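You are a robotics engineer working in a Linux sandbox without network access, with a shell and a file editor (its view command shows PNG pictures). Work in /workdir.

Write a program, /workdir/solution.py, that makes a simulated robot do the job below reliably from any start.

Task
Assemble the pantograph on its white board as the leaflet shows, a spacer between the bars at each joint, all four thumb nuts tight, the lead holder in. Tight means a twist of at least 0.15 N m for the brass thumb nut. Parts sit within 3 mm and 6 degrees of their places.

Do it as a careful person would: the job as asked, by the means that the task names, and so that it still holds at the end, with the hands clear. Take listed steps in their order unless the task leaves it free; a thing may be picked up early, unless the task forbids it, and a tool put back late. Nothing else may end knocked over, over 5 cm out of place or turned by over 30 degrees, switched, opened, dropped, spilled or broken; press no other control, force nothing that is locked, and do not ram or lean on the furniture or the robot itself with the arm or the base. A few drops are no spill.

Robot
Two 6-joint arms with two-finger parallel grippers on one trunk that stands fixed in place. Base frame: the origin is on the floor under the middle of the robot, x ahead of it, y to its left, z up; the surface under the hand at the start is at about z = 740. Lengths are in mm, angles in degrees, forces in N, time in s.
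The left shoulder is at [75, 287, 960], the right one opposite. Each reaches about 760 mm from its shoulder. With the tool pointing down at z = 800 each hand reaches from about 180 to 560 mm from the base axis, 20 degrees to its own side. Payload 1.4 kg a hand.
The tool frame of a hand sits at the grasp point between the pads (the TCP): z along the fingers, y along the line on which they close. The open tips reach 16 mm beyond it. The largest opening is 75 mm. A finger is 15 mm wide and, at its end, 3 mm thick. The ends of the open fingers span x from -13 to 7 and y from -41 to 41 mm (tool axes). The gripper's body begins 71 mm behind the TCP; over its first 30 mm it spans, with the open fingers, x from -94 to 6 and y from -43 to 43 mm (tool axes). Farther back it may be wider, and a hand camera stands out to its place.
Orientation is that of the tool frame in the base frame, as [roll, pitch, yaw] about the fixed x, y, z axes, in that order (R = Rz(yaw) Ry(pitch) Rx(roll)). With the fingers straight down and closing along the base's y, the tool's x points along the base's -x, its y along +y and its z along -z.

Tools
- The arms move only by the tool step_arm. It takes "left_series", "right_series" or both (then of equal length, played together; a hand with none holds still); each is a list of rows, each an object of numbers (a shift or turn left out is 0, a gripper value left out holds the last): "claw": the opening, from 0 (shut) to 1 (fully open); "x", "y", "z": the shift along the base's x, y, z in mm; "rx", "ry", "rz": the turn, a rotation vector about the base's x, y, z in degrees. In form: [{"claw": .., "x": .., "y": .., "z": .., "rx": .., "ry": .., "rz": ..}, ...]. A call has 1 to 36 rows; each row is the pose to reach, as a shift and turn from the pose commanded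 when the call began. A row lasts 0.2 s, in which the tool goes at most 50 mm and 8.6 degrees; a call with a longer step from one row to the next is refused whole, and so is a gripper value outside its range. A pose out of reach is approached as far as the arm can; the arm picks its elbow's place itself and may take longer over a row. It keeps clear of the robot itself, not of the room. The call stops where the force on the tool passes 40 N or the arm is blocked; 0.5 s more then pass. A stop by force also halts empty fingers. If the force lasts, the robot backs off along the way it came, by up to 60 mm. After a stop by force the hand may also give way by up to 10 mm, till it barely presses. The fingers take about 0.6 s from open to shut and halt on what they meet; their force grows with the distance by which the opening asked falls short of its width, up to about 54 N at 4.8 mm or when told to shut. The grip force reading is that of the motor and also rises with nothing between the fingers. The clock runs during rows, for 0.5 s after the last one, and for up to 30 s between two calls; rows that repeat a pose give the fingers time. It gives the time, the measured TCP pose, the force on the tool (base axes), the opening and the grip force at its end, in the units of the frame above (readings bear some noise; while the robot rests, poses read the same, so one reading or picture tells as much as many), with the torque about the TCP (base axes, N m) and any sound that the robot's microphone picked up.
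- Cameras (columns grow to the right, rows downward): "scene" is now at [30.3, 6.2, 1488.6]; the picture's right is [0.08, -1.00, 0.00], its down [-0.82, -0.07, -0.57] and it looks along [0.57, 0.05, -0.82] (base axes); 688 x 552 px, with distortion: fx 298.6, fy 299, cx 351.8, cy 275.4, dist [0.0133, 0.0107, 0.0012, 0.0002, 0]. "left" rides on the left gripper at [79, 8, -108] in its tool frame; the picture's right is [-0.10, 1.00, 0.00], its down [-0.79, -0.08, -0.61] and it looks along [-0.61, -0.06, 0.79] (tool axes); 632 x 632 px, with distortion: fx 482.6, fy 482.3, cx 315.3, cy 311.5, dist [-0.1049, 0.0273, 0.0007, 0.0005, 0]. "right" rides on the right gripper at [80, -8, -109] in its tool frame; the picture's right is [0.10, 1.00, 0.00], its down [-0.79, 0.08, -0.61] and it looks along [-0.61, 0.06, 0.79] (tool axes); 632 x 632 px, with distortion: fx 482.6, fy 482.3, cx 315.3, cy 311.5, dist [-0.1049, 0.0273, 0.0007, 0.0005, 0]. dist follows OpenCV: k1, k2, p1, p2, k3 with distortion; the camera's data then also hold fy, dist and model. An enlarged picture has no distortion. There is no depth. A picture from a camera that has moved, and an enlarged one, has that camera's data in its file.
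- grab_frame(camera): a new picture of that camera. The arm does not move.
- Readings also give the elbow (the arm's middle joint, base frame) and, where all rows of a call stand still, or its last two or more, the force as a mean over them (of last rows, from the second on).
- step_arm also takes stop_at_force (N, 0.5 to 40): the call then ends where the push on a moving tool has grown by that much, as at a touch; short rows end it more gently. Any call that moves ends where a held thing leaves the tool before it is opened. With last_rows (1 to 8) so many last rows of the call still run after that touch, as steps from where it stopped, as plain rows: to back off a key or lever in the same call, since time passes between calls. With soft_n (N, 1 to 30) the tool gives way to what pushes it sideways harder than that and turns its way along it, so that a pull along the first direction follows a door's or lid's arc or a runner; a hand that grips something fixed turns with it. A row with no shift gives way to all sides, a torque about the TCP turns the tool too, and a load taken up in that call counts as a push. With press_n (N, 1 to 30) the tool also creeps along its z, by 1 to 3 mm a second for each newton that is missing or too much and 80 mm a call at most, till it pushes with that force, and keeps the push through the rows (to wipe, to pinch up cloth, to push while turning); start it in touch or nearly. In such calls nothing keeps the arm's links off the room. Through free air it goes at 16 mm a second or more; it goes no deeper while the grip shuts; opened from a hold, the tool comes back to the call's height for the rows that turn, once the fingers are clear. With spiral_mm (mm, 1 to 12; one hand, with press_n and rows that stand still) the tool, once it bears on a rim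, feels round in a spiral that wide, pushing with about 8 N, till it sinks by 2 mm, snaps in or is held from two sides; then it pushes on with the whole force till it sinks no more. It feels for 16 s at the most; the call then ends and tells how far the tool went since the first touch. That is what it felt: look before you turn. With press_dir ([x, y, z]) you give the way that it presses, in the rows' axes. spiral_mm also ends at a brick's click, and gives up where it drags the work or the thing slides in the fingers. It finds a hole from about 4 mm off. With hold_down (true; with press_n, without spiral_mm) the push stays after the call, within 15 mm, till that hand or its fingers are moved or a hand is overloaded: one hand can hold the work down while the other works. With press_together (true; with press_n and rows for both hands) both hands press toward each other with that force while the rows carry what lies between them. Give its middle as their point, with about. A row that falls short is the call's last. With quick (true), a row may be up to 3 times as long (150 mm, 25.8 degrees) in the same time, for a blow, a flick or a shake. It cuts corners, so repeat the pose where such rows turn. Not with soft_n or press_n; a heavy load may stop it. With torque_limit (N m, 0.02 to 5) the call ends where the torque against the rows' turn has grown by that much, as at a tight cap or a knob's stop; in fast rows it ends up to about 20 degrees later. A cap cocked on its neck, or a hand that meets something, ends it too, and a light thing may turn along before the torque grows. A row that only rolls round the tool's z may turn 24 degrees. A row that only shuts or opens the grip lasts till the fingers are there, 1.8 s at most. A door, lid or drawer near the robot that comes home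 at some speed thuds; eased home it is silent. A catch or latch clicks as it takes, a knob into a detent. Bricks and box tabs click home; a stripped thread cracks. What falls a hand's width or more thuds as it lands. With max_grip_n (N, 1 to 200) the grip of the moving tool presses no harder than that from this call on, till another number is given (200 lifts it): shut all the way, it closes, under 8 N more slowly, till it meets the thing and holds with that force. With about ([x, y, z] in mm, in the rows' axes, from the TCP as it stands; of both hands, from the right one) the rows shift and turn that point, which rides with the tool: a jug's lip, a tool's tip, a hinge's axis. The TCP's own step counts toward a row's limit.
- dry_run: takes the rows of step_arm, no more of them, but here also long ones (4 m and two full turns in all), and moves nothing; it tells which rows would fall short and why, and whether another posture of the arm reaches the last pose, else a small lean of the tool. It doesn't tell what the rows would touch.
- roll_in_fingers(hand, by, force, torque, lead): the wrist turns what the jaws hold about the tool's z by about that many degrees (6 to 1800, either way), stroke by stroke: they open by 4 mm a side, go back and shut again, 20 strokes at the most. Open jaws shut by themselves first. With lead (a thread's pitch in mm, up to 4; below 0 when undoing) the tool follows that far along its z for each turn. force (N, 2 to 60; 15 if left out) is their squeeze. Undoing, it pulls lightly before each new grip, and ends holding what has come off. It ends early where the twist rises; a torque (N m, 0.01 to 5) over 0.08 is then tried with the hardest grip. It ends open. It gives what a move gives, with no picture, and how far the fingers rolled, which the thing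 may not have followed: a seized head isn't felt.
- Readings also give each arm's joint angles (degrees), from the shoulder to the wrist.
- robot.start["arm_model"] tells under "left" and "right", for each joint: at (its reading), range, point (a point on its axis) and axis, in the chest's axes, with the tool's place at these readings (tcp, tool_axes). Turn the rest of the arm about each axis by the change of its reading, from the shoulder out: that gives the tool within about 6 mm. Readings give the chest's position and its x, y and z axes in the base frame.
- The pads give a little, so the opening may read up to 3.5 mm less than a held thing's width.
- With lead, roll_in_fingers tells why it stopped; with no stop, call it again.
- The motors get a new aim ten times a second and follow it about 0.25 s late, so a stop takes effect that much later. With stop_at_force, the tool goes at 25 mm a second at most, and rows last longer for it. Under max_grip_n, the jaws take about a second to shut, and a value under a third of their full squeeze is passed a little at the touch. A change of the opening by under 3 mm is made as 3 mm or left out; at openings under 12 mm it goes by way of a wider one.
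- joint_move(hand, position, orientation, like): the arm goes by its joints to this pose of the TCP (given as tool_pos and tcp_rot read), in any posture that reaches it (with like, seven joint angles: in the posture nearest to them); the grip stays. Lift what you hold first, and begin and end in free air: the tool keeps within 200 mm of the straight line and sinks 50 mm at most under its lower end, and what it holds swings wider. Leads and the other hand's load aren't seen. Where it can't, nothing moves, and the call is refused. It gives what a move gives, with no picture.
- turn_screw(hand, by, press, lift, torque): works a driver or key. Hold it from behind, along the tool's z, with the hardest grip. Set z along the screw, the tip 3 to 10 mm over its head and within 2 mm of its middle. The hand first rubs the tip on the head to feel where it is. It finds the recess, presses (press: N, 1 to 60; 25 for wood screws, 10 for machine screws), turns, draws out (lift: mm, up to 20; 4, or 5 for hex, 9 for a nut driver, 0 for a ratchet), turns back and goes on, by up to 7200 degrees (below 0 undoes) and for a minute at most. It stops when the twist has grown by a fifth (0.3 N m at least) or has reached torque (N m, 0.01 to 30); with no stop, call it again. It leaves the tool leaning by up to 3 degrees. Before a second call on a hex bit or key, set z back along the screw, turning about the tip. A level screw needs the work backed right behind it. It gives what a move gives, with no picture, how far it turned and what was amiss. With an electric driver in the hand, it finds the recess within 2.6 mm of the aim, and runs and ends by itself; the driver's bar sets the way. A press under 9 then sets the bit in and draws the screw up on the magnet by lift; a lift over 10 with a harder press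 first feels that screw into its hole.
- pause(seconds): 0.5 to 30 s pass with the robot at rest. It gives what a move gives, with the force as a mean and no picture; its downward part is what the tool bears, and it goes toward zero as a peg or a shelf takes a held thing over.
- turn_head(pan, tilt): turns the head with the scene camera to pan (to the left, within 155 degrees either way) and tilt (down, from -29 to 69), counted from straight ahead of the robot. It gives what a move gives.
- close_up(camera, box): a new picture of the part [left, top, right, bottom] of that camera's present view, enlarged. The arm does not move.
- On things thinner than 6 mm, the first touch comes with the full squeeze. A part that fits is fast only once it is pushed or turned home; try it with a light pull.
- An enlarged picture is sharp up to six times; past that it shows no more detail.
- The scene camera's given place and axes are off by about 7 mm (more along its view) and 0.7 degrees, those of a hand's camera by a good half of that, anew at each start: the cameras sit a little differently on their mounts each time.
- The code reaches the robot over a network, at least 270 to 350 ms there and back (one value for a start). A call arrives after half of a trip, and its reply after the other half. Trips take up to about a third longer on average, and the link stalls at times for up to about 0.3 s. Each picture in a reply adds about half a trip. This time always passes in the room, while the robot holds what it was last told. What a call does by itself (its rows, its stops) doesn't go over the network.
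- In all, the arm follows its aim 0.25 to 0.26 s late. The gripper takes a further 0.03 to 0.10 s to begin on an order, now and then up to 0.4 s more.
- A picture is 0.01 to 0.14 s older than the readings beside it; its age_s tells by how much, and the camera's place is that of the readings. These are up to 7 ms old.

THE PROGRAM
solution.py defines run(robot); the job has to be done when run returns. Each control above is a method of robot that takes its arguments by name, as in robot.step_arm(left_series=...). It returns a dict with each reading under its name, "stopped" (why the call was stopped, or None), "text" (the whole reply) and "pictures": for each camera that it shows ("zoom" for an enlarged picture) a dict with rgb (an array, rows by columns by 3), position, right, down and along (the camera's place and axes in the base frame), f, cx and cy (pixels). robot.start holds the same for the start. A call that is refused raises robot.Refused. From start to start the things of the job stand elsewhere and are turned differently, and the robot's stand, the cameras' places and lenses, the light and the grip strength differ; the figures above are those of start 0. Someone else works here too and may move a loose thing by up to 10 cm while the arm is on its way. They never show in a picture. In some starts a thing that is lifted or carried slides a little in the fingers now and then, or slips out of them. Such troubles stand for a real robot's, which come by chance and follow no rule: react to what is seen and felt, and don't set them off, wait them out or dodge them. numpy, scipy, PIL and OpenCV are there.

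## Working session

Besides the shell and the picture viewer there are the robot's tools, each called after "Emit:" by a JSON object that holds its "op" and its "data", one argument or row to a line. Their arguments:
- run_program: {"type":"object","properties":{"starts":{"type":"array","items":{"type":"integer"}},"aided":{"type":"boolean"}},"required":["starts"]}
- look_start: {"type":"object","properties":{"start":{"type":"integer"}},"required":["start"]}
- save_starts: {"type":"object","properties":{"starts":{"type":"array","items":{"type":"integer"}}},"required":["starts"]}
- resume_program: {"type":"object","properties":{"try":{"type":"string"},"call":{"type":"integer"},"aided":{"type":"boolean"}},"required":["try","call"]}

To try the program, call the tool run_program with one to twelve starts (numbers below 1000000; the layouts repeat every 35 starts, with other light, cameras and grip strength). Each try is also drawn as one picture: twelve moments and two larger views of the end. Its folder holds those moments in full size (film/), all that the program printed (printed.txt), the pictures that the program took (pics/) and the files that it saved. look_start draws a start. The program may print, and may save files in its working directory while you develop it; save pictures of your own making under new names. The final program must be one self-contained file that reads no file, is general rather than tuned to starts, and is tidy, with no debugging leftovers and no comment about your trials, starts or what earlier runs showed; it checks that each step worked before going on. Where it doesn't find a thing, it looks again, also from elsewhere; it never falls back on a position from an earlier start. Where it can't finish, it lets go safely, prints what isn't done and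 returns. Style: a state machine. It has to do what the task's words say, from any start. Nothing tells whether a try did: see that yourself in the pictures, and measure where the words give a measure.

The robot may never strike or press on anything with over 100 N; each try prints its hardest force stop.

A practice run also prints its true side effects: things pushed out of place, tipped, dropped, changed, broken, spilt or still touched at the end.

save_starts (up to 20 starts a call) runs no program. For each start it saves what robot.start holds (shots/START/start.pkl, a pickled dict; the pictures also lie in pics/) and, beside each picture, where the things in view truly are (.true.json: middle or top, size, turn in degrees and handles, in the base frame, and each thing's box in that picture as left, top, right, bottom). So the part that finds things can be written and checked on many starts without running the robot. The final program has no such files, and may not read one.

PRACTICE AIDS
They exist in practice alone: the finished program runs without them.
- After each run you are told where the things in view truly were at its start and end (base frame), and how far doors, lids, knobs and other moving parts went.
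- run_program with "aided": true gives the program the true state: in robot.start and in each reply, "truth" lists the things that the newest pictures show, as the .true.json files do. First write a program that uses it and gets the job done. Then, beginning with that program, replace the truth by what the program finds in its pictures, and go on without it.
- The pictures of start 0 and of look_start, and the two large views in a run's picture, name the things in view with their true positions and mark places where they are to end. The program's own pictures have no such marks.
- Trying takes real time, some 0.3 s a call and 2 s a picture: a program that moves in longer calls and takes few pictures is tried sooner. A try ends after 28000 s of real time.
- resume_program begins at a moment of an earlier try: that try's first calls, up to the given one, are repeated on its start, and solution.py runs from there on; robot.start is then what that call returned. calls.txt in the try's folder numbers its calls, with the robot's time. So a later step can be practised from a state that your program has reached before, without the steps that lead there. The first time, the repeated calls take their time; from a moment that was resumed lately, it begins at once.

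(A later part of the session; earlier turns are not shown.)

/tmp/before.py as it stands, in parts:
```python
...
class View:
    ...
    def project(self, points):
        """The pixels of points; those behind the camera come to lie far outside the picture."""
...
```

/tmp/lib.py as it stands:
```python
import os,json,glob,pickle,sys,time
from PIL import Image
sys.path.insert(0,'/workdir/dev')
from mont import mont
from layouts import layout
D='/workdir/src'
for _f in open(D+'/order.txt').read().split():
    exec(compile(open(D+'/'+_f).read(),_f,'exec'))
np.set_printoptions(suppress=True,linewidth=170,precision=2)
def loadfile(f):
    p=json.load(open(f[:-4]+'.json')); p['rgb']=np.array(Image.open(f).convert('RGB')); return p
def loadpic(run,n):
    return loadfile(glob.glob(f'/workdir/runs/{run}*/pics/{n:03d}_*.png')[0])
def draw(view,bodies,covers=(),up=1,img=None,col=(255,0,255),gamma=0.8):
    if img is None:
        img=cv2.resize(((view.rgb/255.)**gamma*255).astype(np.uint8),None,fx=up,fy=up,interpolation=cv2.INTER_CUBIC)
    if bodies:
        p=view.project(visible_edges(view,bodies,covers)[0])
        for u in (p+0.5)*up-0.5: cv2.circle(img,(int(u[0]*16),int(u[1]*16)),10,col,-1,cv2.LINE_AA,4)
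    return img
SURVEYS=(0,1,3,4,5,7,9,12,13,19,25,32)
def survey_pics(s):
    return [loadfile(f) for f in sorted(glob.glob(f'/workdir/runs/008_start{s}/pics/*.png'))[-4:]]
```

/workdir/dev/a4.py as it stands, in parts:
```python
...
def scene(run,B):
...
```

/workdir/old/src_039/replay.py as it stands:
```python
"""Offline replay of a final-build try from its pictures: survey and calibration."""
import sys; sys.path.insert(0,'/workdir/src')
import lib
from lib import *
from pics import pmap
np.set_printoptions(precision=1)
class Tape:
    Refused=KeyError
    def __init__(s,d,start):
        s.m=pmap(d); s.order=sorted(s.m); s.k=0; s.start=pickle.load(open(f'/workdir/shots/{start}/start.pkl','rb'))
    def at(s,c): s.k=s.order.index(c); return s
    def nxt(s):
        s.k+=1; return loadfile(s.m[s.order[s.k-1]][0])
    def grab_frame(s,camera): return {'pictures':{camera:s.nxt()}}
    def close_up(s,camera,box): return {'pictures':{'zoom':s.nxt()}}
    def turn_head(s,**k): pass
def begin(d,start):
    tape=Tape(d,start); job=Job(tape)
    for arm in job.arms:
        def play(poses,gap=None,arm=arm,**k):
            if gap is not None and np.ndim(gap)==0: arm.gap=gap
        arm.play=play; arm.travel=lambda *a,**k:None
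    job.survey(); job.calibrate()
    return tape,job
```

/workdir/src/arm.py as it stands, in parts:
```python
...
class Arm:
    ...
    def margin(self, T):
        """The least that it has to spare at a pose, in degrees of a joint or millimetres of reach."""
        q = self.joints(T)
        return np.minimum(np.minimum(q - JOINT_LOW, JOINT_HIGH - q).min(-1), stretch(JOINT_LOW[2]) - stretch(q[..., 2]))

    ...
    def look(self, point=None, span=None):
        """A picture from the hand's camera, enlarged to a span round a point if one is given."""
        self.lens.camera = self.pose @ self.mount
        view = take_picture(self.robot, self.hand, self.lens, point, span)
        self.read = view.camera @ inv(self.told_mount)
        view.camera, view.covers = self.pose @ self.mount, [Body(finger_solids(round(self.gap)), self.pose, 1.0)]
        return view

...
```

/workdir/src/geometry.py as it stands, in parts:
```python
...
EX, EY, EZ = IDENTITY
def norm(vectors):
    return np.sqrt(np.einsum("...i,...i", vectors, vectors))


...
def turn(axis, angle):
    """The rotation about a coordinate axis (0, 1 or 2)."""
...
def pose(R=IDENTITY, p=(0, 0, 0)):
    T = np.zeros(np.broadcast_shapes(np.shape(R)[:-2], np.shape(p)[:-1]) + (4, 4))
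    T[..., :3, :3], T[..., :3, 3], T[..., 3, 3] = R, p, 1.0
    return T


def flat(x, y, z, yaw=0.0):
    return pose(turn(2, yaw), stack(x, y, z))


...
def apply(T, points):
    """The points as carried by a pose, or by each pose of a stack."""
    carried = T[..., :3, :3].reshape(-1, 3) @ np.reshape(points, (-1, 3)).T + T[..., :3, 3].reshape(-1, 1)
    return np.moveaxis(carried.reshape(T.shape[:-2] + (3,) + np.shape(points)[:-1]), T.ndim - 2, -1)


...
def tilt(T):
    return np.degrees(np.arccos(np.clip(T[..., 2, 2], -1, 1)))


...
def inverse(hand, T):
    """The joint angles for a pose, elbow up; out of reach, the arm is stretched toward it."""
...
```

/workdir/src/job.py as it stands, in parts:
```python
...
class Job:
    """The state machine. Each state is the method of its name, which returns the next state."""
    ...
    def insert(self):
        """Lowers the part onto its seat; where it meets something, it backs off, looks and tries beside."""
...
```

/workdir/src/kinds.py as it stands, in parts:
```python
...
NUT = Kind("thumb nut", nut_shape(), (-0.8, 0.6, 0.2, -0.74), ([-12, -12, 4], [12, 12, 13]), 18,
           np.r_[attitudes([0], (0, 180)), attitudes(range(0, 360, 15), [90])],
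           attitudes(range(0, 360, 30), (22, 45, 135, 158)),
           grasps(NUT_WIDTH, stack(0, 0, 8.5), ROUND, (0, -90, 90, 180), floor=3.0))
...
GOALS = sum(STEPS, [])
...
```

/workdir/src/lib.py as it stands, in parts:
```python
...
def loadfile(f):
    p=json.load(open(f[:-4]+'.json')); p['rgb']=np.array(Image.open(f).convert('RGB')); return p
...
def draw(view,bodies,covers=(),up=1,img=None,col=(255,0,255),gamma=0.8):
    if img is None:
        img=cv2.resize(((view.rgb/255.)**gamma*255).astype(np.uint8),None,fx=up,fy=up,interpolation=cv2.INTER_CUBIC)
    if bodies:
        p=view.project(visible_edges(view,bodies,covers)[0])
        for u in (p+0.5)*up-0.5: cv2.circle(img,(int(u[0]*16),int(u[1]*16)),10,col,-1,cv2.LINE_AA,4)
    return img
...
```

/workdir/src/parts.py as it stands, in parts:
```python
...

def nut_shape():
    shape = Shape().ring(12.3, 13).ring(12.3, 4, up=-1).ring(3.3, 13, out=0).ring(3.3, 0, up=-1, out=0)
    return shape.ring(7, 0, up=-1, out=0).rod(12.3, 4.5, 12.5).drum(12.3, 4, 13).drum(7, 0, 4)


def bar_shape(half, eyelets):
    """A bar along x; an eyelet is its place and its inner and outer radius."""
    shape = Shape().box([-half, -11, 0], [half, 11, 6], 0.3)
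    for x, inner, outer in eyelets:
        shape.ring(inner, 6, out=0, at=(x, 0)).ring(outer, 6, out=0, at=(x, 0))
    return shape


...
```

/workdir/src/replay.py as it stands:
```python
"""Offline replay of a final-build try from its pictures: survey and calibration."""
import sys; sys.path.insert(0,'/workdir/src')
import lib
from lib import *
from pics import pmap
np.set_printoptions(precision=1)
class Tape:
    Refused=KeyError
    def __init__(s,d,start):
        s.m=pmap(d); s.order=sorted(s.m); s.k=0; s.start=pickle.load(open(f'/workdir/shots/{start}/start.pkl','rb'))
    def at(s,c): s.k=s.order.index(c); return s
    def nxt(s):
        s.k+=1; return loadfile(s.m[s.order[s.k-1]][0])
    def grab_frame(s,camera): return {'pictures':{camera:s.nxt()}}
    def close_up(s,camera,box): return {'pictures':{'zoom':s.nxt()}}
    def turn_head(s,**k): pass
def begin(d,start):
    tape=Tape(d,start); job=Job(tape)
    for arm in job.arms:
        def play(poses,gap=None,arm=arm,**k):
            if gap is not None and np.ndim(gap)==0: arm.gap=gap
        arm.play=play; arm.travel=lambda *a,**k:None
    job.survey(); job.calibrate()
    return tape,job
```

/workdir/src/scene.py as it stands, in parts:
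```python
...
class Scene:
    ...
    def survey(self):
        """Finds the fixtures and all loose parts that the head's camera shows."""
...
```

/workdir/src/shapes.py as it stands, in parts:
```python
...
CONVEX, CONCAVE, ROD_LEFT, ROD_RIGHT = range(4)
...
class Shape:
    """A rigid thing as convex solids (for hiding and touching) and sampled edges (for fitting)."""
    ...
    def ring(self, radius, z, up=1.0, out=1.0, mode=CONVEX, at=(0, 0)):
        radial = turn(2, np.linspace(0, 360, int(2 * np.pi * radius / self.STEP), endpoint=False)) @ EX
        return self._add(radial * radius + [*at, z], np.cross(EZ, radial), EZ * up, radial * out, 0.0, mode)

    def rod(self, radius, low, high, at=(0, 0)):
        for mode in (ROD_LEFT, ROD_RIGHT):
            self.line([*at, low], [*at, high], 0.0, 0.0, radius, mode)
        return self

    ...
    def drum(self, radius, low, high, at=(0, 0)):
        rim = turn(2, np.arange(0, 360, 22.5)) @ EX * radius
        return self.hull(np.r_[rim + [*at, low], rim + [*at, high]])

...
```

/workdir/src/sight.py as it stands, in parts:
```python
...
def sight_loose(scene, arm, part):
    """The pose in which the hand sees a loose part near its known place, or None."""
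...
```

```bash
cd /workdir; sed -n '/    def travel/,$p' src/arm.py; sed -n '/def ring/,/def line/p' src/shapes.py; sed -n '/def outline/,/^class/p' src/shapes.py; cat src/t_job.py
```

```text
    def travel(self, T, relief, gap=None, margin=HEADROOM):
        """Goes by its joints to a pose or above it, and higher on the way, where it follows its aim less closely."""
        path = self.actual(np.linspace(self.joints(self.target), feasible(self.joints(T)), 50), self.error)
        path[:, 2, 3] = np.linspace(path[0, 2, 3], path[-1, 2, 3], 50)
        way = np.r_[0, np.cumsum(norm(difference(path[1:], path[:-1]) * [1, 1, 0, 2, 2, 2]))]
        margins = margin + np.minimum(0.4 * np.minimum(way, way[-1] - way), 20)
        for _ in range(2):
            heights = self.above(path, relief, gap, margins)[:, 2, 3]
            path[:, 2, 3] = np.minimum(np.maximum.accumulate(heights), np.maximum.accumulate(heights[::-1])[::-1])
            path = self.actual(feasible(self.joints(path)), self.error)
        self.follow(np.r_[self.target[None], path], 150.0, gap)

    def park(self, relief):
        """Goes out to its own side, clear of the other arm and of the head's view."""
        if not self.parked:
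            self.travel(pose(tool_rot(62 * self.side, 10), [180, 525 * self.side, 975]), relief)
            self.parked = True

    # Its camera.

    def look(self, point=None, span=None):
        """A picture from the hand's camera, enlarged to a span round a point if one is given."""
        self.lens.camera = self.pose @ self.mount
        view = take_picture(self.robot, self.hand, self.lens, point, span)
        self.read = view.camera @ inv(self.told_mount)
        view.camera, view.covers = self.pose @ self.mount, [Body(finger_solids(round(self.gap)), self.pose, 1.0)]
        return view

    def find_mount(self):
        """Measures where the camera sits from its view of the fingertips at two openings."""
        shots = []
        for gap in (FULL_OPENING, 20.0):
            self.play([self.target] * 4, gap)
            view = self.look(apply(self.pose, [5, 0, 3]), gap + 50)
            view.camera, view.covers = self.told_mount, ()
            shots.append((view, [Body(finger_outline(self.gap), pose())]))
        fit = align(shots, pose(self.told_mount[:3, :3], [FINGER_NEAR, 0, 10]), [5, 5, 5, 0.4, 0.4, 0.4],
                    grid((9, 0.5), (9, 0.5), (9, 2.25), 0, 0, 0), 2.5)
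        log(self.hand, "mount", fit.vector, fit.support, fit.count)  # DEV
        for k, (view, bodies) in enumerate(shots):  # DEV
            overlay(view, moved(bodies, fit.motion), name=f"mount{k}")  # DEV
        if fit.support < 0.5:
            raise Trouble(f"the {self.hand} fingertips are not to be seen")
        self.mount = inv(fit.motion) @ self.told_mount
    def ring(self, radius, z, up=1.0, out=1.0, mode=CONVEX, at=(0, 0)):
        radial = turn(2, np.linspace(0, 360, int(2 * np.pi * radius / self.STEP), endpoint=False)) @ EX
        return self._add(radial * radius + [*at, z], np.cross(EZ, radial), EZ * up, radial * out, 0.0, mode)

    def rod(self, radius, low, high, at=(0, 0)):
        for mode in (ROD_LEFT, ROD_RIGHT):
            self.line([*at, low], [*at, high], 0.0, 0.0, radius, mode)
        return self

    def hull(self, corners):
        self.solids.append(Solid(corners))
        return self

    def block(self, low, high):
        return self.hull(combinations(*zip(low, high)))

    def drum(self, radius, low, high, at=(0, 0)):
        rim = turn(2, np.arange(0, 360, 22.5)) @ EX * radius
        return self.hull(np.r_[rim + [*at, low], rim + [*at, high]])

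    def box(self, low, high, radius=0.0, foot=True):
        """A block with its twelve edges, rounded by radius; those of its foot may be left out."""
        inner = np.array([low, high], float) + [[radius], [-radius]]
        for k, si, sj in itertools.product(range(3), (0, 1), (0, 1)):
            i, j, ends = (k + 1) % 3, (k + 2) % 3, inner.copy()
            ends[:, i], ends[:, j] = inner[si, i], inner[sj, j]
            if foot or ends[1, 2] > inner[0, 2]:
                self.line(*ends, IDENTITY[i] * (2 * si - 1), IDENTITY[j] * (2 * sj - 1), radius)
        return self.block(low, high)

    def skin(self):
        return np.concatenate([solid.skin(4.0) for solid in self.solids])

    def outline(self, eye, stride):
        """The edge points that face an eye, their tangents and, on the silhouette, the way out."""
        e = self.edges[stride // 2::stride]
        point, tangent, first, second, radius, mode = e[:, :3], e[:, 3:6], e[:, 6:9], e[:, 9:12], e[:, 12:13], e[:, 13]
        ray = unit(eye - point)
        facing = stack((first * ray).sum(1), (second * ray).sum(1))
        is_rod, crease, across = mode >= ROD_LEFT, (facing > 0.02).all(1), np.cross(tangent, ray)
        keep = np.where(mode == CONCAVE, (facing > 0.12).all(1), (facing > 0.02).any(1) | is_rod) & (norm(across) > 0.2)
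        sign = np.where(is_rod, np.where(mode == ROD_LEFT, 1.0, -1.0), np.sign((across * (first + second)).sum(1)))
        out = np.where(crease[:, None], (first + second) * 0.7071, unit(across) * sign[:, None])
        rim = (~crease & (norm(second) > 0) | is_rod)[:, None]
        return (point + radius * out)[keep], tangent[keep], (out * rim)[keep]


@dataclass(eq=False)
class Body:
    """A shape at a pose. As a cover it counts as larger by margin; below its floor it is not to be seen."""
    shape: Shape
    pose: np.ndarray
    margin: float = -0.35
    floor: float = -np.inf


def moved(bodies, motion):
    return [replace(body, pose=motion @ body.pose) for body in bodies]


def hidden(points, eye, bodies):
    """Which points lie behind one of the bodies, as seen from the eye."""
    result, distances, ways = np.zeros(len(points), bool), norm(points - eye), unit(points - eye)
    for body in bodies:
        start = apply(inv(body.pose), eye)
        for solid in body.shape.solids:
            offset, radius = solid.centre - start, solid.radius + abs(body.margin)
            grazing = math.sqrt(offset @ offset - radius ** 2) if offset @ offset > radius ** 2 else -np.inf
            index = np.flatnonzero((ways @ (body.pose[:3, :3] @ offset) > grazing) & ~result)
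            if len(index):
                slope = ways[index] @ (body.pose[:3, :3] @ solid.planes[:, :3].T)
                slope[np.abs(slope) < 1e-9] = 1e-9
                cut = (body.margin - solid.planes[:, :3] @ start - solid.planes[:, 3]) / slope
                enter, leave = np.where(slope < 0, cut, 0).max(1), np.where(slope > 0, cut, np.inf).min(1)
                result[index] = np.maximum(enter, 0) < np.minimum(leave, distances[index])
    return result


class Relief:
    """The height of everything on the table, on a grid of millimetres."""

    LOW, SIZE = np.array([-100, -850]), np.array([1100, 1700])

    def __init__(self, bodies, ground):
        self.levels = {0: np.full(self.SIZE, ground, np.float32)}
        for body in bodies:
            for solid in body.shape.solids:
                self._draw(solid, body.pose)

    def _draw(self, solid, T):
        corners = apply(T, solid.corners)[:, :2] - self.LOW
        low, high = (np.clip(v, 0, self.SIZE).astype(int) for v in (corners.min(0), corners.max(0) + 2))
        x, y = np.ogrid[low[0]:high[0], low[1]:high[1]]
        top, bottom = np.inf, -np.inf
        for a, b, c, d in solid.planes @ inv(T):
            z = -(a * (x + self.LOW[0]) + b * (y + self.LOW[1]) + d) / (c if abs(c) > 1e-6 else 1e-6)
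            top, bottom = (top, np.maximum(bottom, z)) if c < -1e-6 else (np.minimum(top, z), bottom)
        patch = self.levels[0][low[0]:high[0], low[1]:high[1]]
        patch[:] = np.where(top > bottom, np.maximum(patch, top), patch)

    def height(self, points, reach=0):
        """The greatest height within a reach of each point; for a reach below 0, the least."""
        if reach not in self.levels:
            outline = cv2.MORPH_ELLIPSE if reach < 16 else cv2.MORPH_RECT
            patch = cv2.getStructuringElement(outline, (2 * abs(reach) + 1,) * 2)
            self.levels[reach] = (cv2.dilate if reach > 0 else cv2.erode)(self.levels[0], patch)
        i, j = (np.clip(points[..., k] + (0.5 - self.LOW[k]), 0, self.SIZE[k] - 1).astype(np.int32) for k in (0, 1))
        return self.levels[reach][i, j]

    def clearance(self, poses, points, reach=0):
        """For each pose, the least height of points that ride with it over what is within their reach."""
        stacked, points, least = poses.reshape(-1, 4, 4).astype(np.float32), points.astype(np.float32), []
        for chunk in np.array_split(stacked, len(stacked) * len(points) // 400000 + 1):
            placed = apply(chunk, points)
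            least.append((placed[..., 2] - self.height(placed, reach)).min(-1))
        return np.concatenate(least).reshape(poses.shape[:-2])
    def outline(self, eye, stride):
        """The edge points that face an eye, their tangents and, on the silhouette, the way out."""
        e = self.edges[stride // 2::stride]
        point, tangent, first, second, radius, mode = e[:, :3], e[:, 3:6], e[:, 6:9], e[:, 9:12], e[:, 12:13], e[:, 13]
        ray = unit(eye - point)
        facing = stack((first * ray).sum(1), (second * ray).sum(1))
        is_rod, crease, across = mode >= ROD_LEFT, (facing > 0.02).all(1), np.cross(tangent, ray)
        keep = np.where(mode == CONCAVE, (facing > 0.12).all(1), (facing > 0.02).any(1) | is_rod) & (norm(across) > 0.2)
        sign = np.where(is_rod, np.where(mode == ROD_LEFT, 1.0, -1.0), np.sign((across * (first + second)).sum(1)))
        out = np.where(crease[:, None], (first + second) * 0.7071, unit(across) * sign[:, None])
        rim = (~crease & (norm(second) > 0) | is_rod)[:, None]
        return (point + radius * out)[keep], tangent[keep], (out * rim)[keep]


@dataclass(eq=False)
class Body:
import sys; sys.path.insert(0,'/workdir/src')
import lib
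from lib import *
from t_plan import scene_of, R as R0
class Fake:
    Refused=KeyError
    def __init__(s):
        s.start=R0.start; s.t=0; s.calls=0; s.T={}; s.gap={h:75.0 for h in SIDE}
        for h in SIDE:
            r,p,y=s.start[h+'_tcp_rot']; s.T[h]=pose(turn(2,y)@turn(1,p)@turn(0,r),s.start[h+'_tool_pos'])
    def step_arm(s,**k):
        h=[h for h in SIDE if h+'_series' in k][0]; rows=k[h+'_series']; assert len(rows)<=36
        T0=s.T[h]; stopped=None; s.calls+=1; s.t+=0.85
        for r in rows:
            T=displaced(T0,np.array([r[q] for q in ('x','y','z','rx','ry','rz')]))
            d=norm(difference(T,s.T[h]).reshape(2,3)); assert (d<np.array([50,8.6])*(3 if k.get('quick') else 1)).all(),d
            s.T[h]=T; s.t+=0.2
            if 'claw' in r:
                g=r['claw']*75 or ((NUT_WIDTH if job.state in (State.RUN_DOWN,State.TIGHTEN) else job.grasp.width)-1.4)
                s.t+=0.5*(g!=s.gap[h]); s.gap[h]=g
            if 'torque_limit' in k and job.part.turned-r['rz']>2160+k['torque_limit']/0.0085: stopped='torque'; break
        out={'stopped':stopped,'text':''}
        for h in SIDE:
            out[h+'_tcp_rot']=Rotation.from_matrix(s.T[h][:3,:3]).as_euler('xyz',degrees=True); out[h+'_tool_pos']=s.T[h][:3,3]; out[h+'_finger_gap']=s.gap[h]
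        return out
def pic(v):
    robot.t+=0.55; robot.calls+=1; return v
lib.sight_loose=lambda sc,a,p: pic(p.pose)
lib.sight_load=lambda a,k,**o: pic(False)
lib.sight_board=lambda sc,a: pic(sc.board)
lib.sight_mounted=lambda sc,a,p: pic(p.pose)
lib.viewpoint=lambda sc,a,p,t,s,g: t
lib.status=lambda a:''
last=[0,0]
out=[]
def cp(j):
    if VERB: print(f'{robot.calls} {robot.t:.0f} cpu {time.process_time():.0f}',j.state.name)
    if j.state in (State.SEEK,State.RECOVER) or len(GOALS)-len(j.open_goals())>=int(os.environ.get('N',99)):
        out.append('FAIL' if j.state in (State.SEEK,State.RECOVER) else ''); raise StopIteration
lib.checkpoint=cp
VERB=sys.argv[1]=='v'
def lg(*a):
    if VERB and a[0] in ('FETCH','TIGHTEN','TROUBLE','CARRY'): print('    ',*a)
    if a[0]=='FETCH': out.append(f"{a[1].split()[0][:3]}{a[4]:.0f}{a[2][0].upper()}{a[8]:.0f}w{a[10]:.0f}m{a[18]:.0f}"+(f"!s{a[12]}r{abs(a[16])*10:.0f}" if a[14] else ''))
    if a[0]=='CARRY': out[-1]+=f">{a[4]:.0f}"+('' if a[1] else '+')
    if a[0]=='TIGHTEN': out[-1]+=f"/{a[2][0]}{4*a[3]-4}p{a[4]:.0f}m{a[5]:.0f}"
lib.log=lg
for n in sys.argv[2:]:
    robot=Fake(); job=Job(robot); job.scene=scene_of(int(n),flip=sys.argv[1]=='f'); job.state=State.CHOOSE; job.scene.survey=lambda:None; out.clear()
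    job.is_calibrated=True
    t0=time.process_time()
    try: job.run()
    except StopIteration: pass
    print(n,'sim',round(robot.t),'cpu',round(time.process_time()-t0),*out,flush=True)
```

```bash
cd /workdir; cat > src/t_nut.py <<'EOF'
import sys; sys.path.insert(0,'/workdir/src')
import lib, replay
from replay import *
d='/workdir/runs/039_start193'
if not os.path.exists('/tmp/j193.pkl'):
    tape,job=begin(d,193)
    sc=job.scene
    pickle.dump(dict(board=sc.board,corr=sc.correction,greys=sc.greys,arms=[(a.error,a.mount) for a in job.arms]),open('/tmp/j193.pkl','wb'))
S=pickle.load(open('/tmp/j193.pkl','rb'))
def fresh():
    tape=Tape(d,193); job=Job(tape); sc=job.scene
    sc.board,sc.correction,sc.greys=S['board'],S['corr'],dict(S['greys'])
    for a,(e,m) in zip(job.arms,S['arms']): a.error,a.mount=e,m
    for p,g in zip(sc.parts,GOALS):
        if g is GOALS[-1] or g is GOALS[-2]: continue
        p.goal=g; p.pose=sc.board@g.seat; p.tight=True
    return tape,job
if __name__=='__main__':
    lib.log=print
    tape,job=fresh(); tape.at(740); job.scene.survey()
    nut=job.scene.parts[-2]; print(nut.centre,tilt(nut.pose))
    arm=job.arms[1]; arm.gap=37
    for c in (746,748):
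        tape.at(c); seen=sight_loose(job.scene,arm,nut); print(c,None if seen is None else (apply(seen,NUT.centre),tilt(seen)))
        if seen is not None: nut.pose=seen
    for c in (808,816,881,914):
        tape.at(c); nut.pose=None; job.scene.survey(); print(c,nut.pose is not None and (nut.centre,tilt(nut.pose)))
EOF
time python3 src/t_nut.py
```

```text
Traceback (most recent call last):
  File "/workdir/src/t_nut.py", line 2, in <module>
    import lib, replay
  File "/workdir/dev/replay.py", line 5, in <module>
    run = sys.argv[1]
          ~~~~~~~~^^^
IndexError: list index out of range

real	0m1.783s
user	0m1.948s
sys	0m0.135s
```

```bash
cd /workdir; sed -i 's/^import lib, replay$/import replay, lib/' src/t_nut.py; time python3 src/t_nut.py
```

```text
board 0.9273767605633803 2272 [-1.5 -0.9 -0.  -0.  -0.  -0. ]
mat 0.9834710743801653 726 [-1.2 -1.3 -0.  -0.   0.  -0. ]
mat 0.9733333333333334 450 [-1.2 -0.4 -0.   0.   0.  -0. ]
  seen lead holder 0.75168073 [ 623.2 -276.4  834. ] 0.0002617425495733248 0.1880702852193874 False
  seen lead holder 0.0 [ 623.2 -276.4  834. ] 0.0002617425495733248 0.1880702852193874 True
  seen lead holder 0.0 [ 623.2 -276.4  834. ] 0.0002617425495733248 0.1880702852193874 True
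  seen thumb nut 0.7742723 [ 476.  -207.2  762.2] 27.383045599500964 124.97915735081486 False
[ 476.  -207.2  762.2] 27.383045599500964
    search 1.0 0.8120805369127517 298 [-3.7 -1.7 -0.7  9.4 -7.1 -6.3]
loose thumb nut [-3.7 -1.7 -0.7  9.4 -7.1 -6.3] 0.8120805369127517 298 
746 (array([ 480.1, -207.6,  761.5]), np.float64(27.90343463758216))
    search 1.0 0.8087248322147651 298 [-0.9  1.8 -0.7 -0.3  0.  -1. ]
loose thumb nut [-0.9  1.8 -0.7 -0.3  0.  -1. ] 0.8087248322147651 298 
748 (array([ 479.8, -209.5,  760.8]), np.float64(27.729738452551523))
board 0.8961267605633803 2272 [-1.3 -1.  -0.   0.  -0.  -0. ]
mat 0.9820936639118457 726 [-1.2 -1.3 -0.  -0.   0.  -0. ]
mat 0.9733333333333334 450 [-1.2 -0.4 -0.   0.   0.  -0. ]
  merit lead holder False [(0.75, 0.8)]
  seen thumb nut 0.61975116 [435.7  54.3 805.5] 0.03869362826219398 -0.06899582604709058 False
  seen thumb nut 0.5172634 [434.9 -64.7 799.1] 160.4314208327056 125.25716966389069 False
  seen thumb nut 0.39494085 [554.1  99.9 780.3] 161.6738214308669 60.510973584580974 False
  seen thumb nut 0.36438972 [489.1 137.1 782.8] 157.31212588350957 138.1517629136012 False
  seen thumb nut 0.3008328 [496.8 105.8 796.3] 90.01904174695522 125.06355029106739 False
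  seen thumb nut 0.2753636 [509.2   8.  782.5] 0.02069166234781218 0.05860880492120795 False
808 (array([435.7,  54.3, 805.5]), np.float64(0.03869362826219398))
board 0.9000880281690141 2272 [-1.4 -1.  -0.   0.  -0.  -0. ]
mat 0.9820936639118457 726 [-1.2 -1.2 -0.  -0.   0.  -0. ]
mat 0.9755555555555555 450 [-1.2 -0.4 -0.   0.   0.  -0. ]
  merit lead holder False [(0.75, 0.0)]
  seen thumb nut 0.61348 [435.7  54.2 805.5] 0.06672197855831151 0.20152050509165292 False
  seen thumb nut 0.5278559 [435.8 -66.3 799.8] 90.01049360788744 145.00363569256677 False
  seen thumb nut 0.38312823 [554.4  98.1 778.5] 179.9924861068825 32.028485784453885 False
  seen thumb nut 0.31822634 [500.5 130.1 782.5] 0.01883593042992792 0.24920517161653555 False
  seen thumb nut 0.30684677 [496.9 106.1 796.3] 90.00079314224357 124.46419047829998 False
  seen thumb nut 0.28302366 [509.3   8.  782.5] 0.007561094854195775 0.025213878695986156 False
816 (array([435.7,  54.2, 805.5]), np.float64(0.06672197855831151))
board 0.8926056338028169 2272 [-1.3 -0.9 -0.   0.  -0.  -0. ]
mat 0.9820936639118457 726 [-1.2 -1.2 -0.  -0.   0.  -0. ]
mat 0.9733333333333334 450 [-1.2 -0.4 -0.   0.   0.  -0. ]
  merit lead holder False [(0.75, 0.0)]
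  seen thumb nut 0.6067561 [436.   53.8 805.5] 0.059043929099831374 0.23208567504280878 False
  seen thumb nut 0.5376446 [435.2 -66.4 800.8] 90.02047900409531 144.38025583057836 False
  seen thumb nut 0.3736307 [538.   97.7 798. ] 159.43731267484756 136.64082401221103 False
  seen thumb nut 0.36570016 [489.2 137.1 782.8] 157.16665640506562 137.85344964181928 False
  seen thumb nut 0.29607695 [496.9 105.9 796.3] 90.01366946229554 125.1331149403358 False
  seen thumb nut 0.2660574 [507.2   8.4 782.5] 0.004357352141117531 -0.10441006638578863 False
881 (array([436. ,  53.8, 805.5]), np.float64(0.059043929099831374))
board 0.8965669014084507 2272 [-1.3 -0.9 -0.   0.  -0.  -0. ]
mat 0.9820936639118457 726 [-1.2 -1.2 -0.  -0.   0.  -0. ]
mat 0.9733333333333334 450 [-1.2 -0.4 -0.   0.   0.  -0. ]
  merit lead holder False [(0.75, 0.0)]
  seen thumb nut 0.6139123 [435.4  53.6 805.5] 0.06043822730529238 0.1840047905180089 False
  seen thumb nut 0.53641725 [435.5 -66.3 800.3] 90.03668174881298 145.27575795596636 False
  seen thumb nut 0.37634113 [554.3  98.2 778.5] 179.99136696050317 -9.632554197898939 False
  seen thumb nut 0.3571302 [489.1 137.  782.7] 157.247592460097 137.84739018805917 False
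  seen thumb nut 0.28004095 [496.  105.4 796.3] 89.9850891811629 125.54151197377304 False
  seen thumb nut 0.2701807 [508.9   7.8 782.5] 0.019619126762121596 0.1330751181925196 False
914 (array([435.4,  53.6, 805.5]), np.float64(0.06043822730529238))
real	0m49.344s
user	0m54.372s
sys	0m0.752s
```

```bash
cd /workdir; nproc; ls src dev; cat src/harness.py | head -150; grep -n "thumb nut" runs/036_start140/log.txt | head -20; ls runs/036_start140 | grep state | head -50 | tr '\n' ' '
```

```text
2
dev:
a1.py
a2.py
a3.py
a4.py
arm.py
build.py
cal_007_start10.pkl
cal_007_start3.pkl
devlib.py
e1.py
e2.py
e2lib.py
e3.py
e4.py
e5.py
e6.py
e7.py
e8.py
e9.py
exp.py
fit.py
harness.py
kin.py
layouts.py
mont.py
order.txt
ov.py
parts.py
replay.py
shapes.py
vis.py

src:
arm.py
build.py
camera.py
geometry.py
harness.py
job.py
kinds.py
lib.py
order.txt
ovs.py
parts.py
pics.py
planner.py
replay.py
scene.py
shapes.py
sight.py
st_check.py
st_elbow.py
st_insert.py
st_nut.py
st_stretch.py
st_survey.py
st_wide.py
t_bar.py
t_board.py
t_far.py
t_flip.py
t_hard.py
t_job.py
t_load.py
t_mount.py
t_nut.py
t_plan.py
t_scenes.py
t_survey.py
t_view.py
import pickle as _pickle
import glob as _glob
import traceback as _traceback
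import time as _time


class Spy:
    """Dev only: counts calls, keeps a log, saves and loads checkpoints."""
    def __init__(self, robot):
        self._robot, self.calls, self.start, self.Refused = robot, RESUME[1] if RESUME else 0, robot.start, robot.Refused
        self.troubles = 0
        self.file, self.raw = open("log.txt", "a"), open("raw.txt", "a")
        self.now, self.last_truth, self.reply, self.t0 = robot.start.get("time_s", 0), [], robot.start, _time.time()

    def __getattr__(self, name):
        if name.startswith("__"):
        method = getattr(self._robot, name)
        def call(**k):
            self.calls += 1
            reply = method(**k)
            self.now = reply.get("time_s", self.now)
            if name in ("grab_frame", "close_up"):
                self.last_truth = reply.get("truth", [])
            else:
                self.reply = reply
            plain = ("time_s", "chest", "head pan") + tuple(h + k for h in ("left", "right") for k in (
                "_tool_pos", "_tcp_rot", "_wrist_force", "_mean force", "_ft_torque", "_finger_gap", "_grip_force", "_joint angles", "_elbow", " joints allow"))
            odd = [l for l in reply["text"].split("\n") if l.strip() and not l.startswith(plain + ("stops so far",)) and "torque grew" not in l] if name not in ("grab_frame", "close_up") else []
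            if odd:
                log("TEXT", name, odd)
            hands = [h for h in ("left", "right") if h + "_series" in k or k.get("hand") == h]
            print(self.calls, self.now, name, {q: (len(v) if q.endswith("series") else v) for q, v in k.items()},
                  *[reply.get(h + q) for h in hands for q in ("_tool_pos", "_tcp_rot", "_wrist_force", "_ft_torque", "_finger_gap", "_grip_force")], file=self.raw, flush=True)
            return reply
        return call


def log(*a):
    np.set_printoptions(suppress=True, linewidth=250, precision=1)
    a = [round(float(v), 2) if isinstance(v, (float, np.floating)) else v for v in a]
    print(f"[{SPY.calls} {SPY.now:.0f}s]", *a, file=SPY.file, flush=True)


def status(arm):
    return "F" + str(SPY.reply.get(arm.hand + "_wrist_force")) + " T" + str(SPY.reply.get(arm.hand + "_ft_torque")) + f" gap {arm.gap}"


def versus(T, kind):
    """The estimate minus the truth, both relative to the board."""
    try:
        skin = kind.shape.skin
        centre = apply(T, (skin.min(0) + skin.max(0)) / 2)
        board = [t for t in SPY.last_truth if t["name"] == "pantograph board"]
        if board:
            SPY.board = flat(*board[0]["centre"][:2], BOARD_TOP, board[0]["yaw"] + 90)
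        things = [t for t in SPY.last_truth if t["name"].split()[-1] == kind.name.split()[-1]]
        if not things:
            return ""
        centre = apply(SPY.board @ inv(SPY.job.scene.board), centre)
        t = min(things, key=lambda t: norm(centre - t["centre"]))
        return f"truth {t['centre']} tilt {t['tilt']} yaw {t['yaw']} d {(centre - t['centre']).round(1)} mytilt {tilt(T):.1f}"
    except Exception as e:
        return ""


def _names():
    named = {id(v): k for k, v in globals().items() if isinstance(v, (Shape, Kind)) or isinstance(v, type) and v.__module__ == Spy.__module__}
    named.update({id(g): f"GOALS[{i}]" for i, g in enumerate(GOALS)})
    named.update({id(v.shape): f"{k}.shape" for k, v in globals().items() if isinstance(v, Kind)})
    named.update({id(s): f"State.{s.name}" for s in State})
    return named


def checkpoint(job):
    SPY.job = job
    log("==", job.state.name, f"real {_time.time() - SPY.t0:.0f} cpu {_time.process_time():.0f}")
    named = _names()
    class P(_pickle.Pickler):
        def persistent_id(self, o):
            if isinstance(o, Spy):
                return "SPY"
            if id(o) in named:
                return named[id(o)]
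            if isinstance(o, Relief):
                return "None"
            if isinstance(o, np.ndarray) and o.ndim == 3 and o.shape[0] > 400 and o.shape[1] > 400:
                return f"np.zeros({o.shape}, np.uint8)"
    with open(f"state_{SPY.calls:04d}_{job.state.name}.pkl", "wb") as f:
        P(f).dump(job)
    SPY.troubles += job.state is State.RECOVER
    if job.state.name == STOP or SPY.troubles > 7 or _time.time() - SPY.t0 > 8400:
        raise Enough()


class Enough(Exception):
    pass


def load_state(path):
    class U(_pickle.Unpickler):
        def persistent_load(self, key):
            return eval(key)
    job = U(open(path, "rb")).load()
    if not hasattr(job, "part"):
        job.part = job.nut if job.state.name in ("RUN_DOWN", "TIGHTEN") else job.route and job.route.part
    if job.route is not None:
        job.route.relief = job.scene.relief(job.route.part)
    return job


class Runner:
    def __init__(self, job):
        self.job = job

    def run(self):
        try:
            self.job.run()
        except Enough:
            log("STOPPED")
        except Exception:
            log("CRASH", _traceback.format_exc())
            raise
        log("END", [g.name for g in self.job.open_goals()])


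def resume(robot):
    if not RESUME:
        return Runner(Job(robot))
    job = load_state(sorted(_glob.glob(f"/workdir/runs/{RESUME[0]}/state_{RESUME[1]:04d}_{RESUME[2]}*.pkl"))[0])
    if RESUME[3:]:
        globals()["job"] = job
        SPY.job = job
        try:
            exec(open(RESUME[3]).read() if RESUME[3].endswith(".py") else RESUME[3], globals())
        except Exception:
            log("CRASH", _traceback.format_exc())
            job.state = State.DONE
    return Runner(job)


def spy(robot):
    global SPY
    SPY = Spy(robot)
    import os
    log({k: v for k, v in os.environ.items() if "THREAD" in k}, cv2.getNumThreads())
    return SPY


def overlay(view, things, covers=(), name=""):
15:[8 11s]   seen thumb nut 0.92 [ 455.7 -290.1  757.5] 0.09 0.03 False
16:[8 11s]   seen thumb nut 0.91 [ 443.9 -172.2  757.5] 0.08 0.07 False
17:[8 11s]   seen thumb nut 0.91 [ 456.  -125.2  757.5] 0.08 0.05 False
18:[8 11s]   seen thumb nut 0.91 [ 455.8 -235.1  757.5] 0.09 -0.06 False
303:[242 492s]   merit thumb nut False [(0.91, 0.0)]
304:[242 492s]   merit thumb nut False [(0.91, 0.0), (0.91, 0.0)]
305:[242 492s]   merit thumb nut False [(0.91, 0.0)]
306:[242 492s]   merit thumb nut False [(0.92, 0.0)]
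536:[408 756s]   merit thumb nut False [(0.91, 0.0)]
537:[408 756s]   merit thumb nut False [(0.91, 0.0), (0.91, 0.0)]
538:[408 756s]   merit thumb nut False [(0.77, 0.0), (0.91, 0.0)]
539:[408 756s]   merit thumb nut False [(0.92, 0.0)]
634:[480 881s] FETCH thumb nut on the top joint left cost 1.63 at [ 456.  -125.2  757.5] lean 40.04 width 25.0 skew 0 slack 0.0 roll 0.0 margin 58.41
637:[483 898s] loose thumb nut [-3.1  1.3 -0.1  0.1  0.   0. ] 0.93 298 truth [448.0, -125.0, 755.0] tilt 0 yaw -90.0 d [-2.8  1.7  0.4] mytilt 0.1
640:[488 905s] load thumb nut [-0.6  0.2  0.9 -0.1  0.   0. ] 0.99 215 truth [448.0, -125.0, 810.0] tilt 0 yaw -90.0 d [-2.1  1.1  0.1] mytilt 0.4
644:[490 909s] load thumb nut [-0.1 -0.   0.2  0.   0.  -0. ] 0.94 215 truth [665.0, 81.0, 819.0] tilt 0 yaw -56.0 d [-2.6  2.2 -0.1] mytilt 0.1
664:[505 929s] mounted thumb nut [-1.4  1.7 -0.1 -0.2 -0.1 -0. ] 0.91 299 truth [662.0, 82.0, 796.0] tilt 0 yaw -56.0 d [-1.6  3.4  0.4] mytilt 0.2
667:[505 929s] TIGHTEN thumb nut on the top joint left 19 48.0 24.27
708:[578 1177s] mounted thumb nut [-0.   0.1  0.1 -0.1  0.1  0. ] 0.95 298 truth [663.0, 82.0, 790.0] tilt 0 yaw -85.0 d [-0.5 -1.   0.6] mytilt 0.2
711:[578 1177s] FETCH thumb nut on the left joint left cost 1.08 at [ 443.9 -172.2  757.5] lean 35.05 width 25.0 skew 0 slack 0.0 roll 0.0 margin 37.1
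state_0000_SURVEY.pkl state_0008_CALIBRATE.pkl state_0066_CHOOSE.pkl state_0066_FETCH.pkl state_0074_CARRY.pkl state_0076_INSERT.pkl state_0086_CHECK.pkl state_0089_CHOOSE.pkl state_0089_FETCH.pkl state_0096_CARRY.pkl state_0098_INSERT.pkl state_0110_CHECK.pkl state_0113_CHOOSE.pkl state_0113_FETCH.pkl state_0121_CARRY.pkl state_0123_LAY_DOWN.pkl state_0129_FETCH.pkl state_0137_CARRY.pkl state_0139_LAY_DOWN.pkl state_0145_FETCH.pkl state_0155_CARRY.pkl state_0157_INSERT.pkl state_0169_CHECK.pkl state_0172_CHOOSE.pkl state_0172_FETCH.pkl state_0180_CARRY.pkl state_0182_LAY_DOWN.pkl state_0188_FETCH.pkl state_0197_CARRY.pkl state_0199_INSERT.pkl state_0209_CHECK.pkl state_0212_CHOOSE.pkl state_0212_FETCH.pkl state_0221_CARRY.pkl state_0223_INSERT.pkl state_0233_CHECK.pkl state_0236_CHOOSE.pkl state_0236_SURVEY.pkl state_0242_CHOOSE.pkl state_0242_FETCH.pkl state_0250_CARRY.pkl state_0252_INSERT.pkl state_0269_CHECK.pkl state_0272_CHOOSE.pkl state_0272_FETCH.pkl state_0280_CARRY.pkl state_0282_INSERT.pkl state_0299_CHECK.pkl state_0302_CHOOSE.pkl state_0302_FETCH.pkl 
```

```bash
cd /workdir; python3 - <<'EOF'
import re
p='src/parts.py'; s=open(p).read()
old=s[s.index("def nut_shape"):s.index("def bar_shape")]
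new='''def nut_shape():
    """The knurled wheel over its collar."""
    shape = Shape().ring(12.3, 13).ring(12.3, 4, up=-1).ring(3.3, 13, out=0).rod(12.3, 4.5, 12.5)
    shape.ring(7, 0, up=-1).ring(7, 4, up=-1, mode=CONCAVE).ring(3.3, 0, up=-1, out=0).rod(7, 0.3, 3.7)
    return shape.drum(12.3, 4, 13).drum(7, 0, 4)


'''
open(p,'w').write(s.replace(old,new))
EOF
cat > src/t_nut2.py <<'EOF'
import sys; sys.path.insert(0,'/workdir/src')
from t_nut import *
FLIP=pose(turn(0,180),17*EZ)
tape,job=fresh(); tape.at(740); job.scene.survey(); sc=job.scene
nut=sc.parts[-2]; print(nut.centre,tilt(nut.pose))
ims=[]
def both(c,T,gap=37):
    name=os.path.basename(tape.m[c][0]); 
    best=None
    p=loadfile(tape.m[c][0]); 
    res=[]
    for arm in job.arms:
        tape.at(c); arm.gap=gap; v=arm.look(apply(T,NUT.centre),60)
        q=inverse(arm.hand,arm.read)
        res.append((norm(v.project(apply(T,NUT.centre))-v.size/2)+1000*(arm.margin(arm.pose)<-3),arm))
    arm=job.arms[HAND.get(c,1)]
    out=[]
    for W in (T,T@FLIP):
        nut.pose=W; tape.at(c); v=arm.look(nut.centre,60); tape.at(c)
        rec=[]; lib.log=lambda *a: rec.append(a); lib.overlay=lambda view,b,cov=(),**k: ims.append(cv2.resize(draw(view,b,cov),(320,320),interpolation=cv2.INTER_AREA))
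        seen=sight_loose(sc,arm,nut); a=rec[-1]
        print(c,round(float(tilt(W))),a[2],round(a[3],2),a[4],None if seen is None else (apply(seen,NUT.centre),round(float(tilt(seen)))))
HAND={}
T=nut.pose
for c in (746,748): both(c,T)
T=flat(435.7,54.3,797)
for c,h in ((803,1),(806,1),(876,0),(909,0),(944,0),(981,0),(822,1),(825,0),(1161,0),(1164,1)):
    HAND[c]=h; both(c,T,75 if c in(803,806,876,909,944,981) else 37)
ims+=[ims[0]*0]*(-len(ims)%6)
cv2.imwrite('/tmp/m.png',np.vstack([np.hstack(ims[i:i+6]) for i in range(0,len(ims),6)])[...,::-1])
EOF
time python3 src/t_nut2.py
```

```text
[ 476.  -207.2  762.2] 27.383045599500964
746 27 [-3.7 -1.7 -0.7  9.4 -7.1 -6.3] 0.81 298 (array([ 480.1, -207.6,  761.5]), 28)
746 153 [-3.8 -1.5 -0.6  7.9 -7.4 -6.2] 0.53 436 None
748 27 [-4.5  0.2 -1.4  9.2 -7.3 -6.8] 0.79 298 (array([ 479.8, -209.6,  760.8]), 28)
748 153 [-4.6  0.2 -0.8  6.7 -6.2 -6. ] 0.58 435 (array([ 479.9, -209.7,  761.4]), 154)
803 0 [  9.9  -0.1 -15.2  -0.   -0.2  -0. ] 0.78 282 (array([445.6,  54.2, 790.3]), 0)
803 180 [  7.7  -2.4 -13.1   0.1  -0.2  -0. ] 0.51 435 None
806 0 [  9.6   0.  -14.8   0.   -0.1   0. ] 0.78 286 (array([445.3,  54.3, 790.7]), 0)
806 180 [  5.4  -4.1 -11.4   0.   -0.2  -0. ] 0.48 424 None
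876 0 [  8.3   0.4 -15.   -0.1   0.   -0. ] 0.84 283 (array([444. ,  54.7, 790.5]), 0)
876 180 [  7.3   0.8 -13.8  -0.4  -0.6   0. ] 0.51 432 None
909 0 [  7.8   0.5 -15.   -0.1   0.    0. ] 0.85 284 (array([443.5,  54.8, 790.5]), 0)
909 180 [  6.8   1.  -13.8  -0.3  -0.6   0. ] 0.53 432 None
944 0 [  9.2  -0.4 -14.7  -0.    0.1   0. ] 0.83 282 (array([444.9,  53.9, 790.8]), 0)
944 180 [  9.   -0.7 -14.3   0.8  -0.6   0. ] 0.58 427 (array([444.7,  53.6, 791.2]), 179)
981 0 [  7.6   1.  -14.9  -0.   -0.    0. ] 0.85 283 (array([443.3,  55.3, 790.6]), 0)
981 180 [  7.1   1.4 -14.3  -0.8  -0.5  -0. ] 0.49 431 None
822 0 [  8.5   0.4 -15.4  -0.1  -0.1   0. ] 0.86 286 (array([444.2,  54.7, 790.1]), 0)
822 180 [  7.6  -0.4 -14.4   0.4  -0.8  -0. ] 0.6 434 (array([443.3,  53.9, 791.1]), 179)
825 0 [  8.8   1.7 -15.5  -0.   -0.   -0. ] 0.86 283 (array([444.5,  56. , 790. ]), 0)
825 180 [  5.5   1.9 -11.8   0.1   0.1   0. ] 0.58 432 (array([441.2,  56.2, 793.7]), 180)
1161 0 [  8.4   0.7 -15.2   0.1  -0.    0. ] 0.86 285 (array([444.1,  55. , 790.3]), 0)
1161 180 [  5.2  -0.2 -11.7   0.1  -0.2  -0. ] 0.65 432 (array([440.9,  54.1, 793.8]), 180)
1164 0 [  8.8   0.4 -15.6  -0.1  -0.2  -0. ] 0.82 284 (array([444.5,  54.7, 789.9]), 0)
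1164 180 [  7.9  -0.5 -14.7   0.5  -0.7   0. ] 0.6 433 (array([443.6,  53.8, 790.8]), 179)
real	0m11.878s
user	0m12.210s
sys	0m0.570s
```

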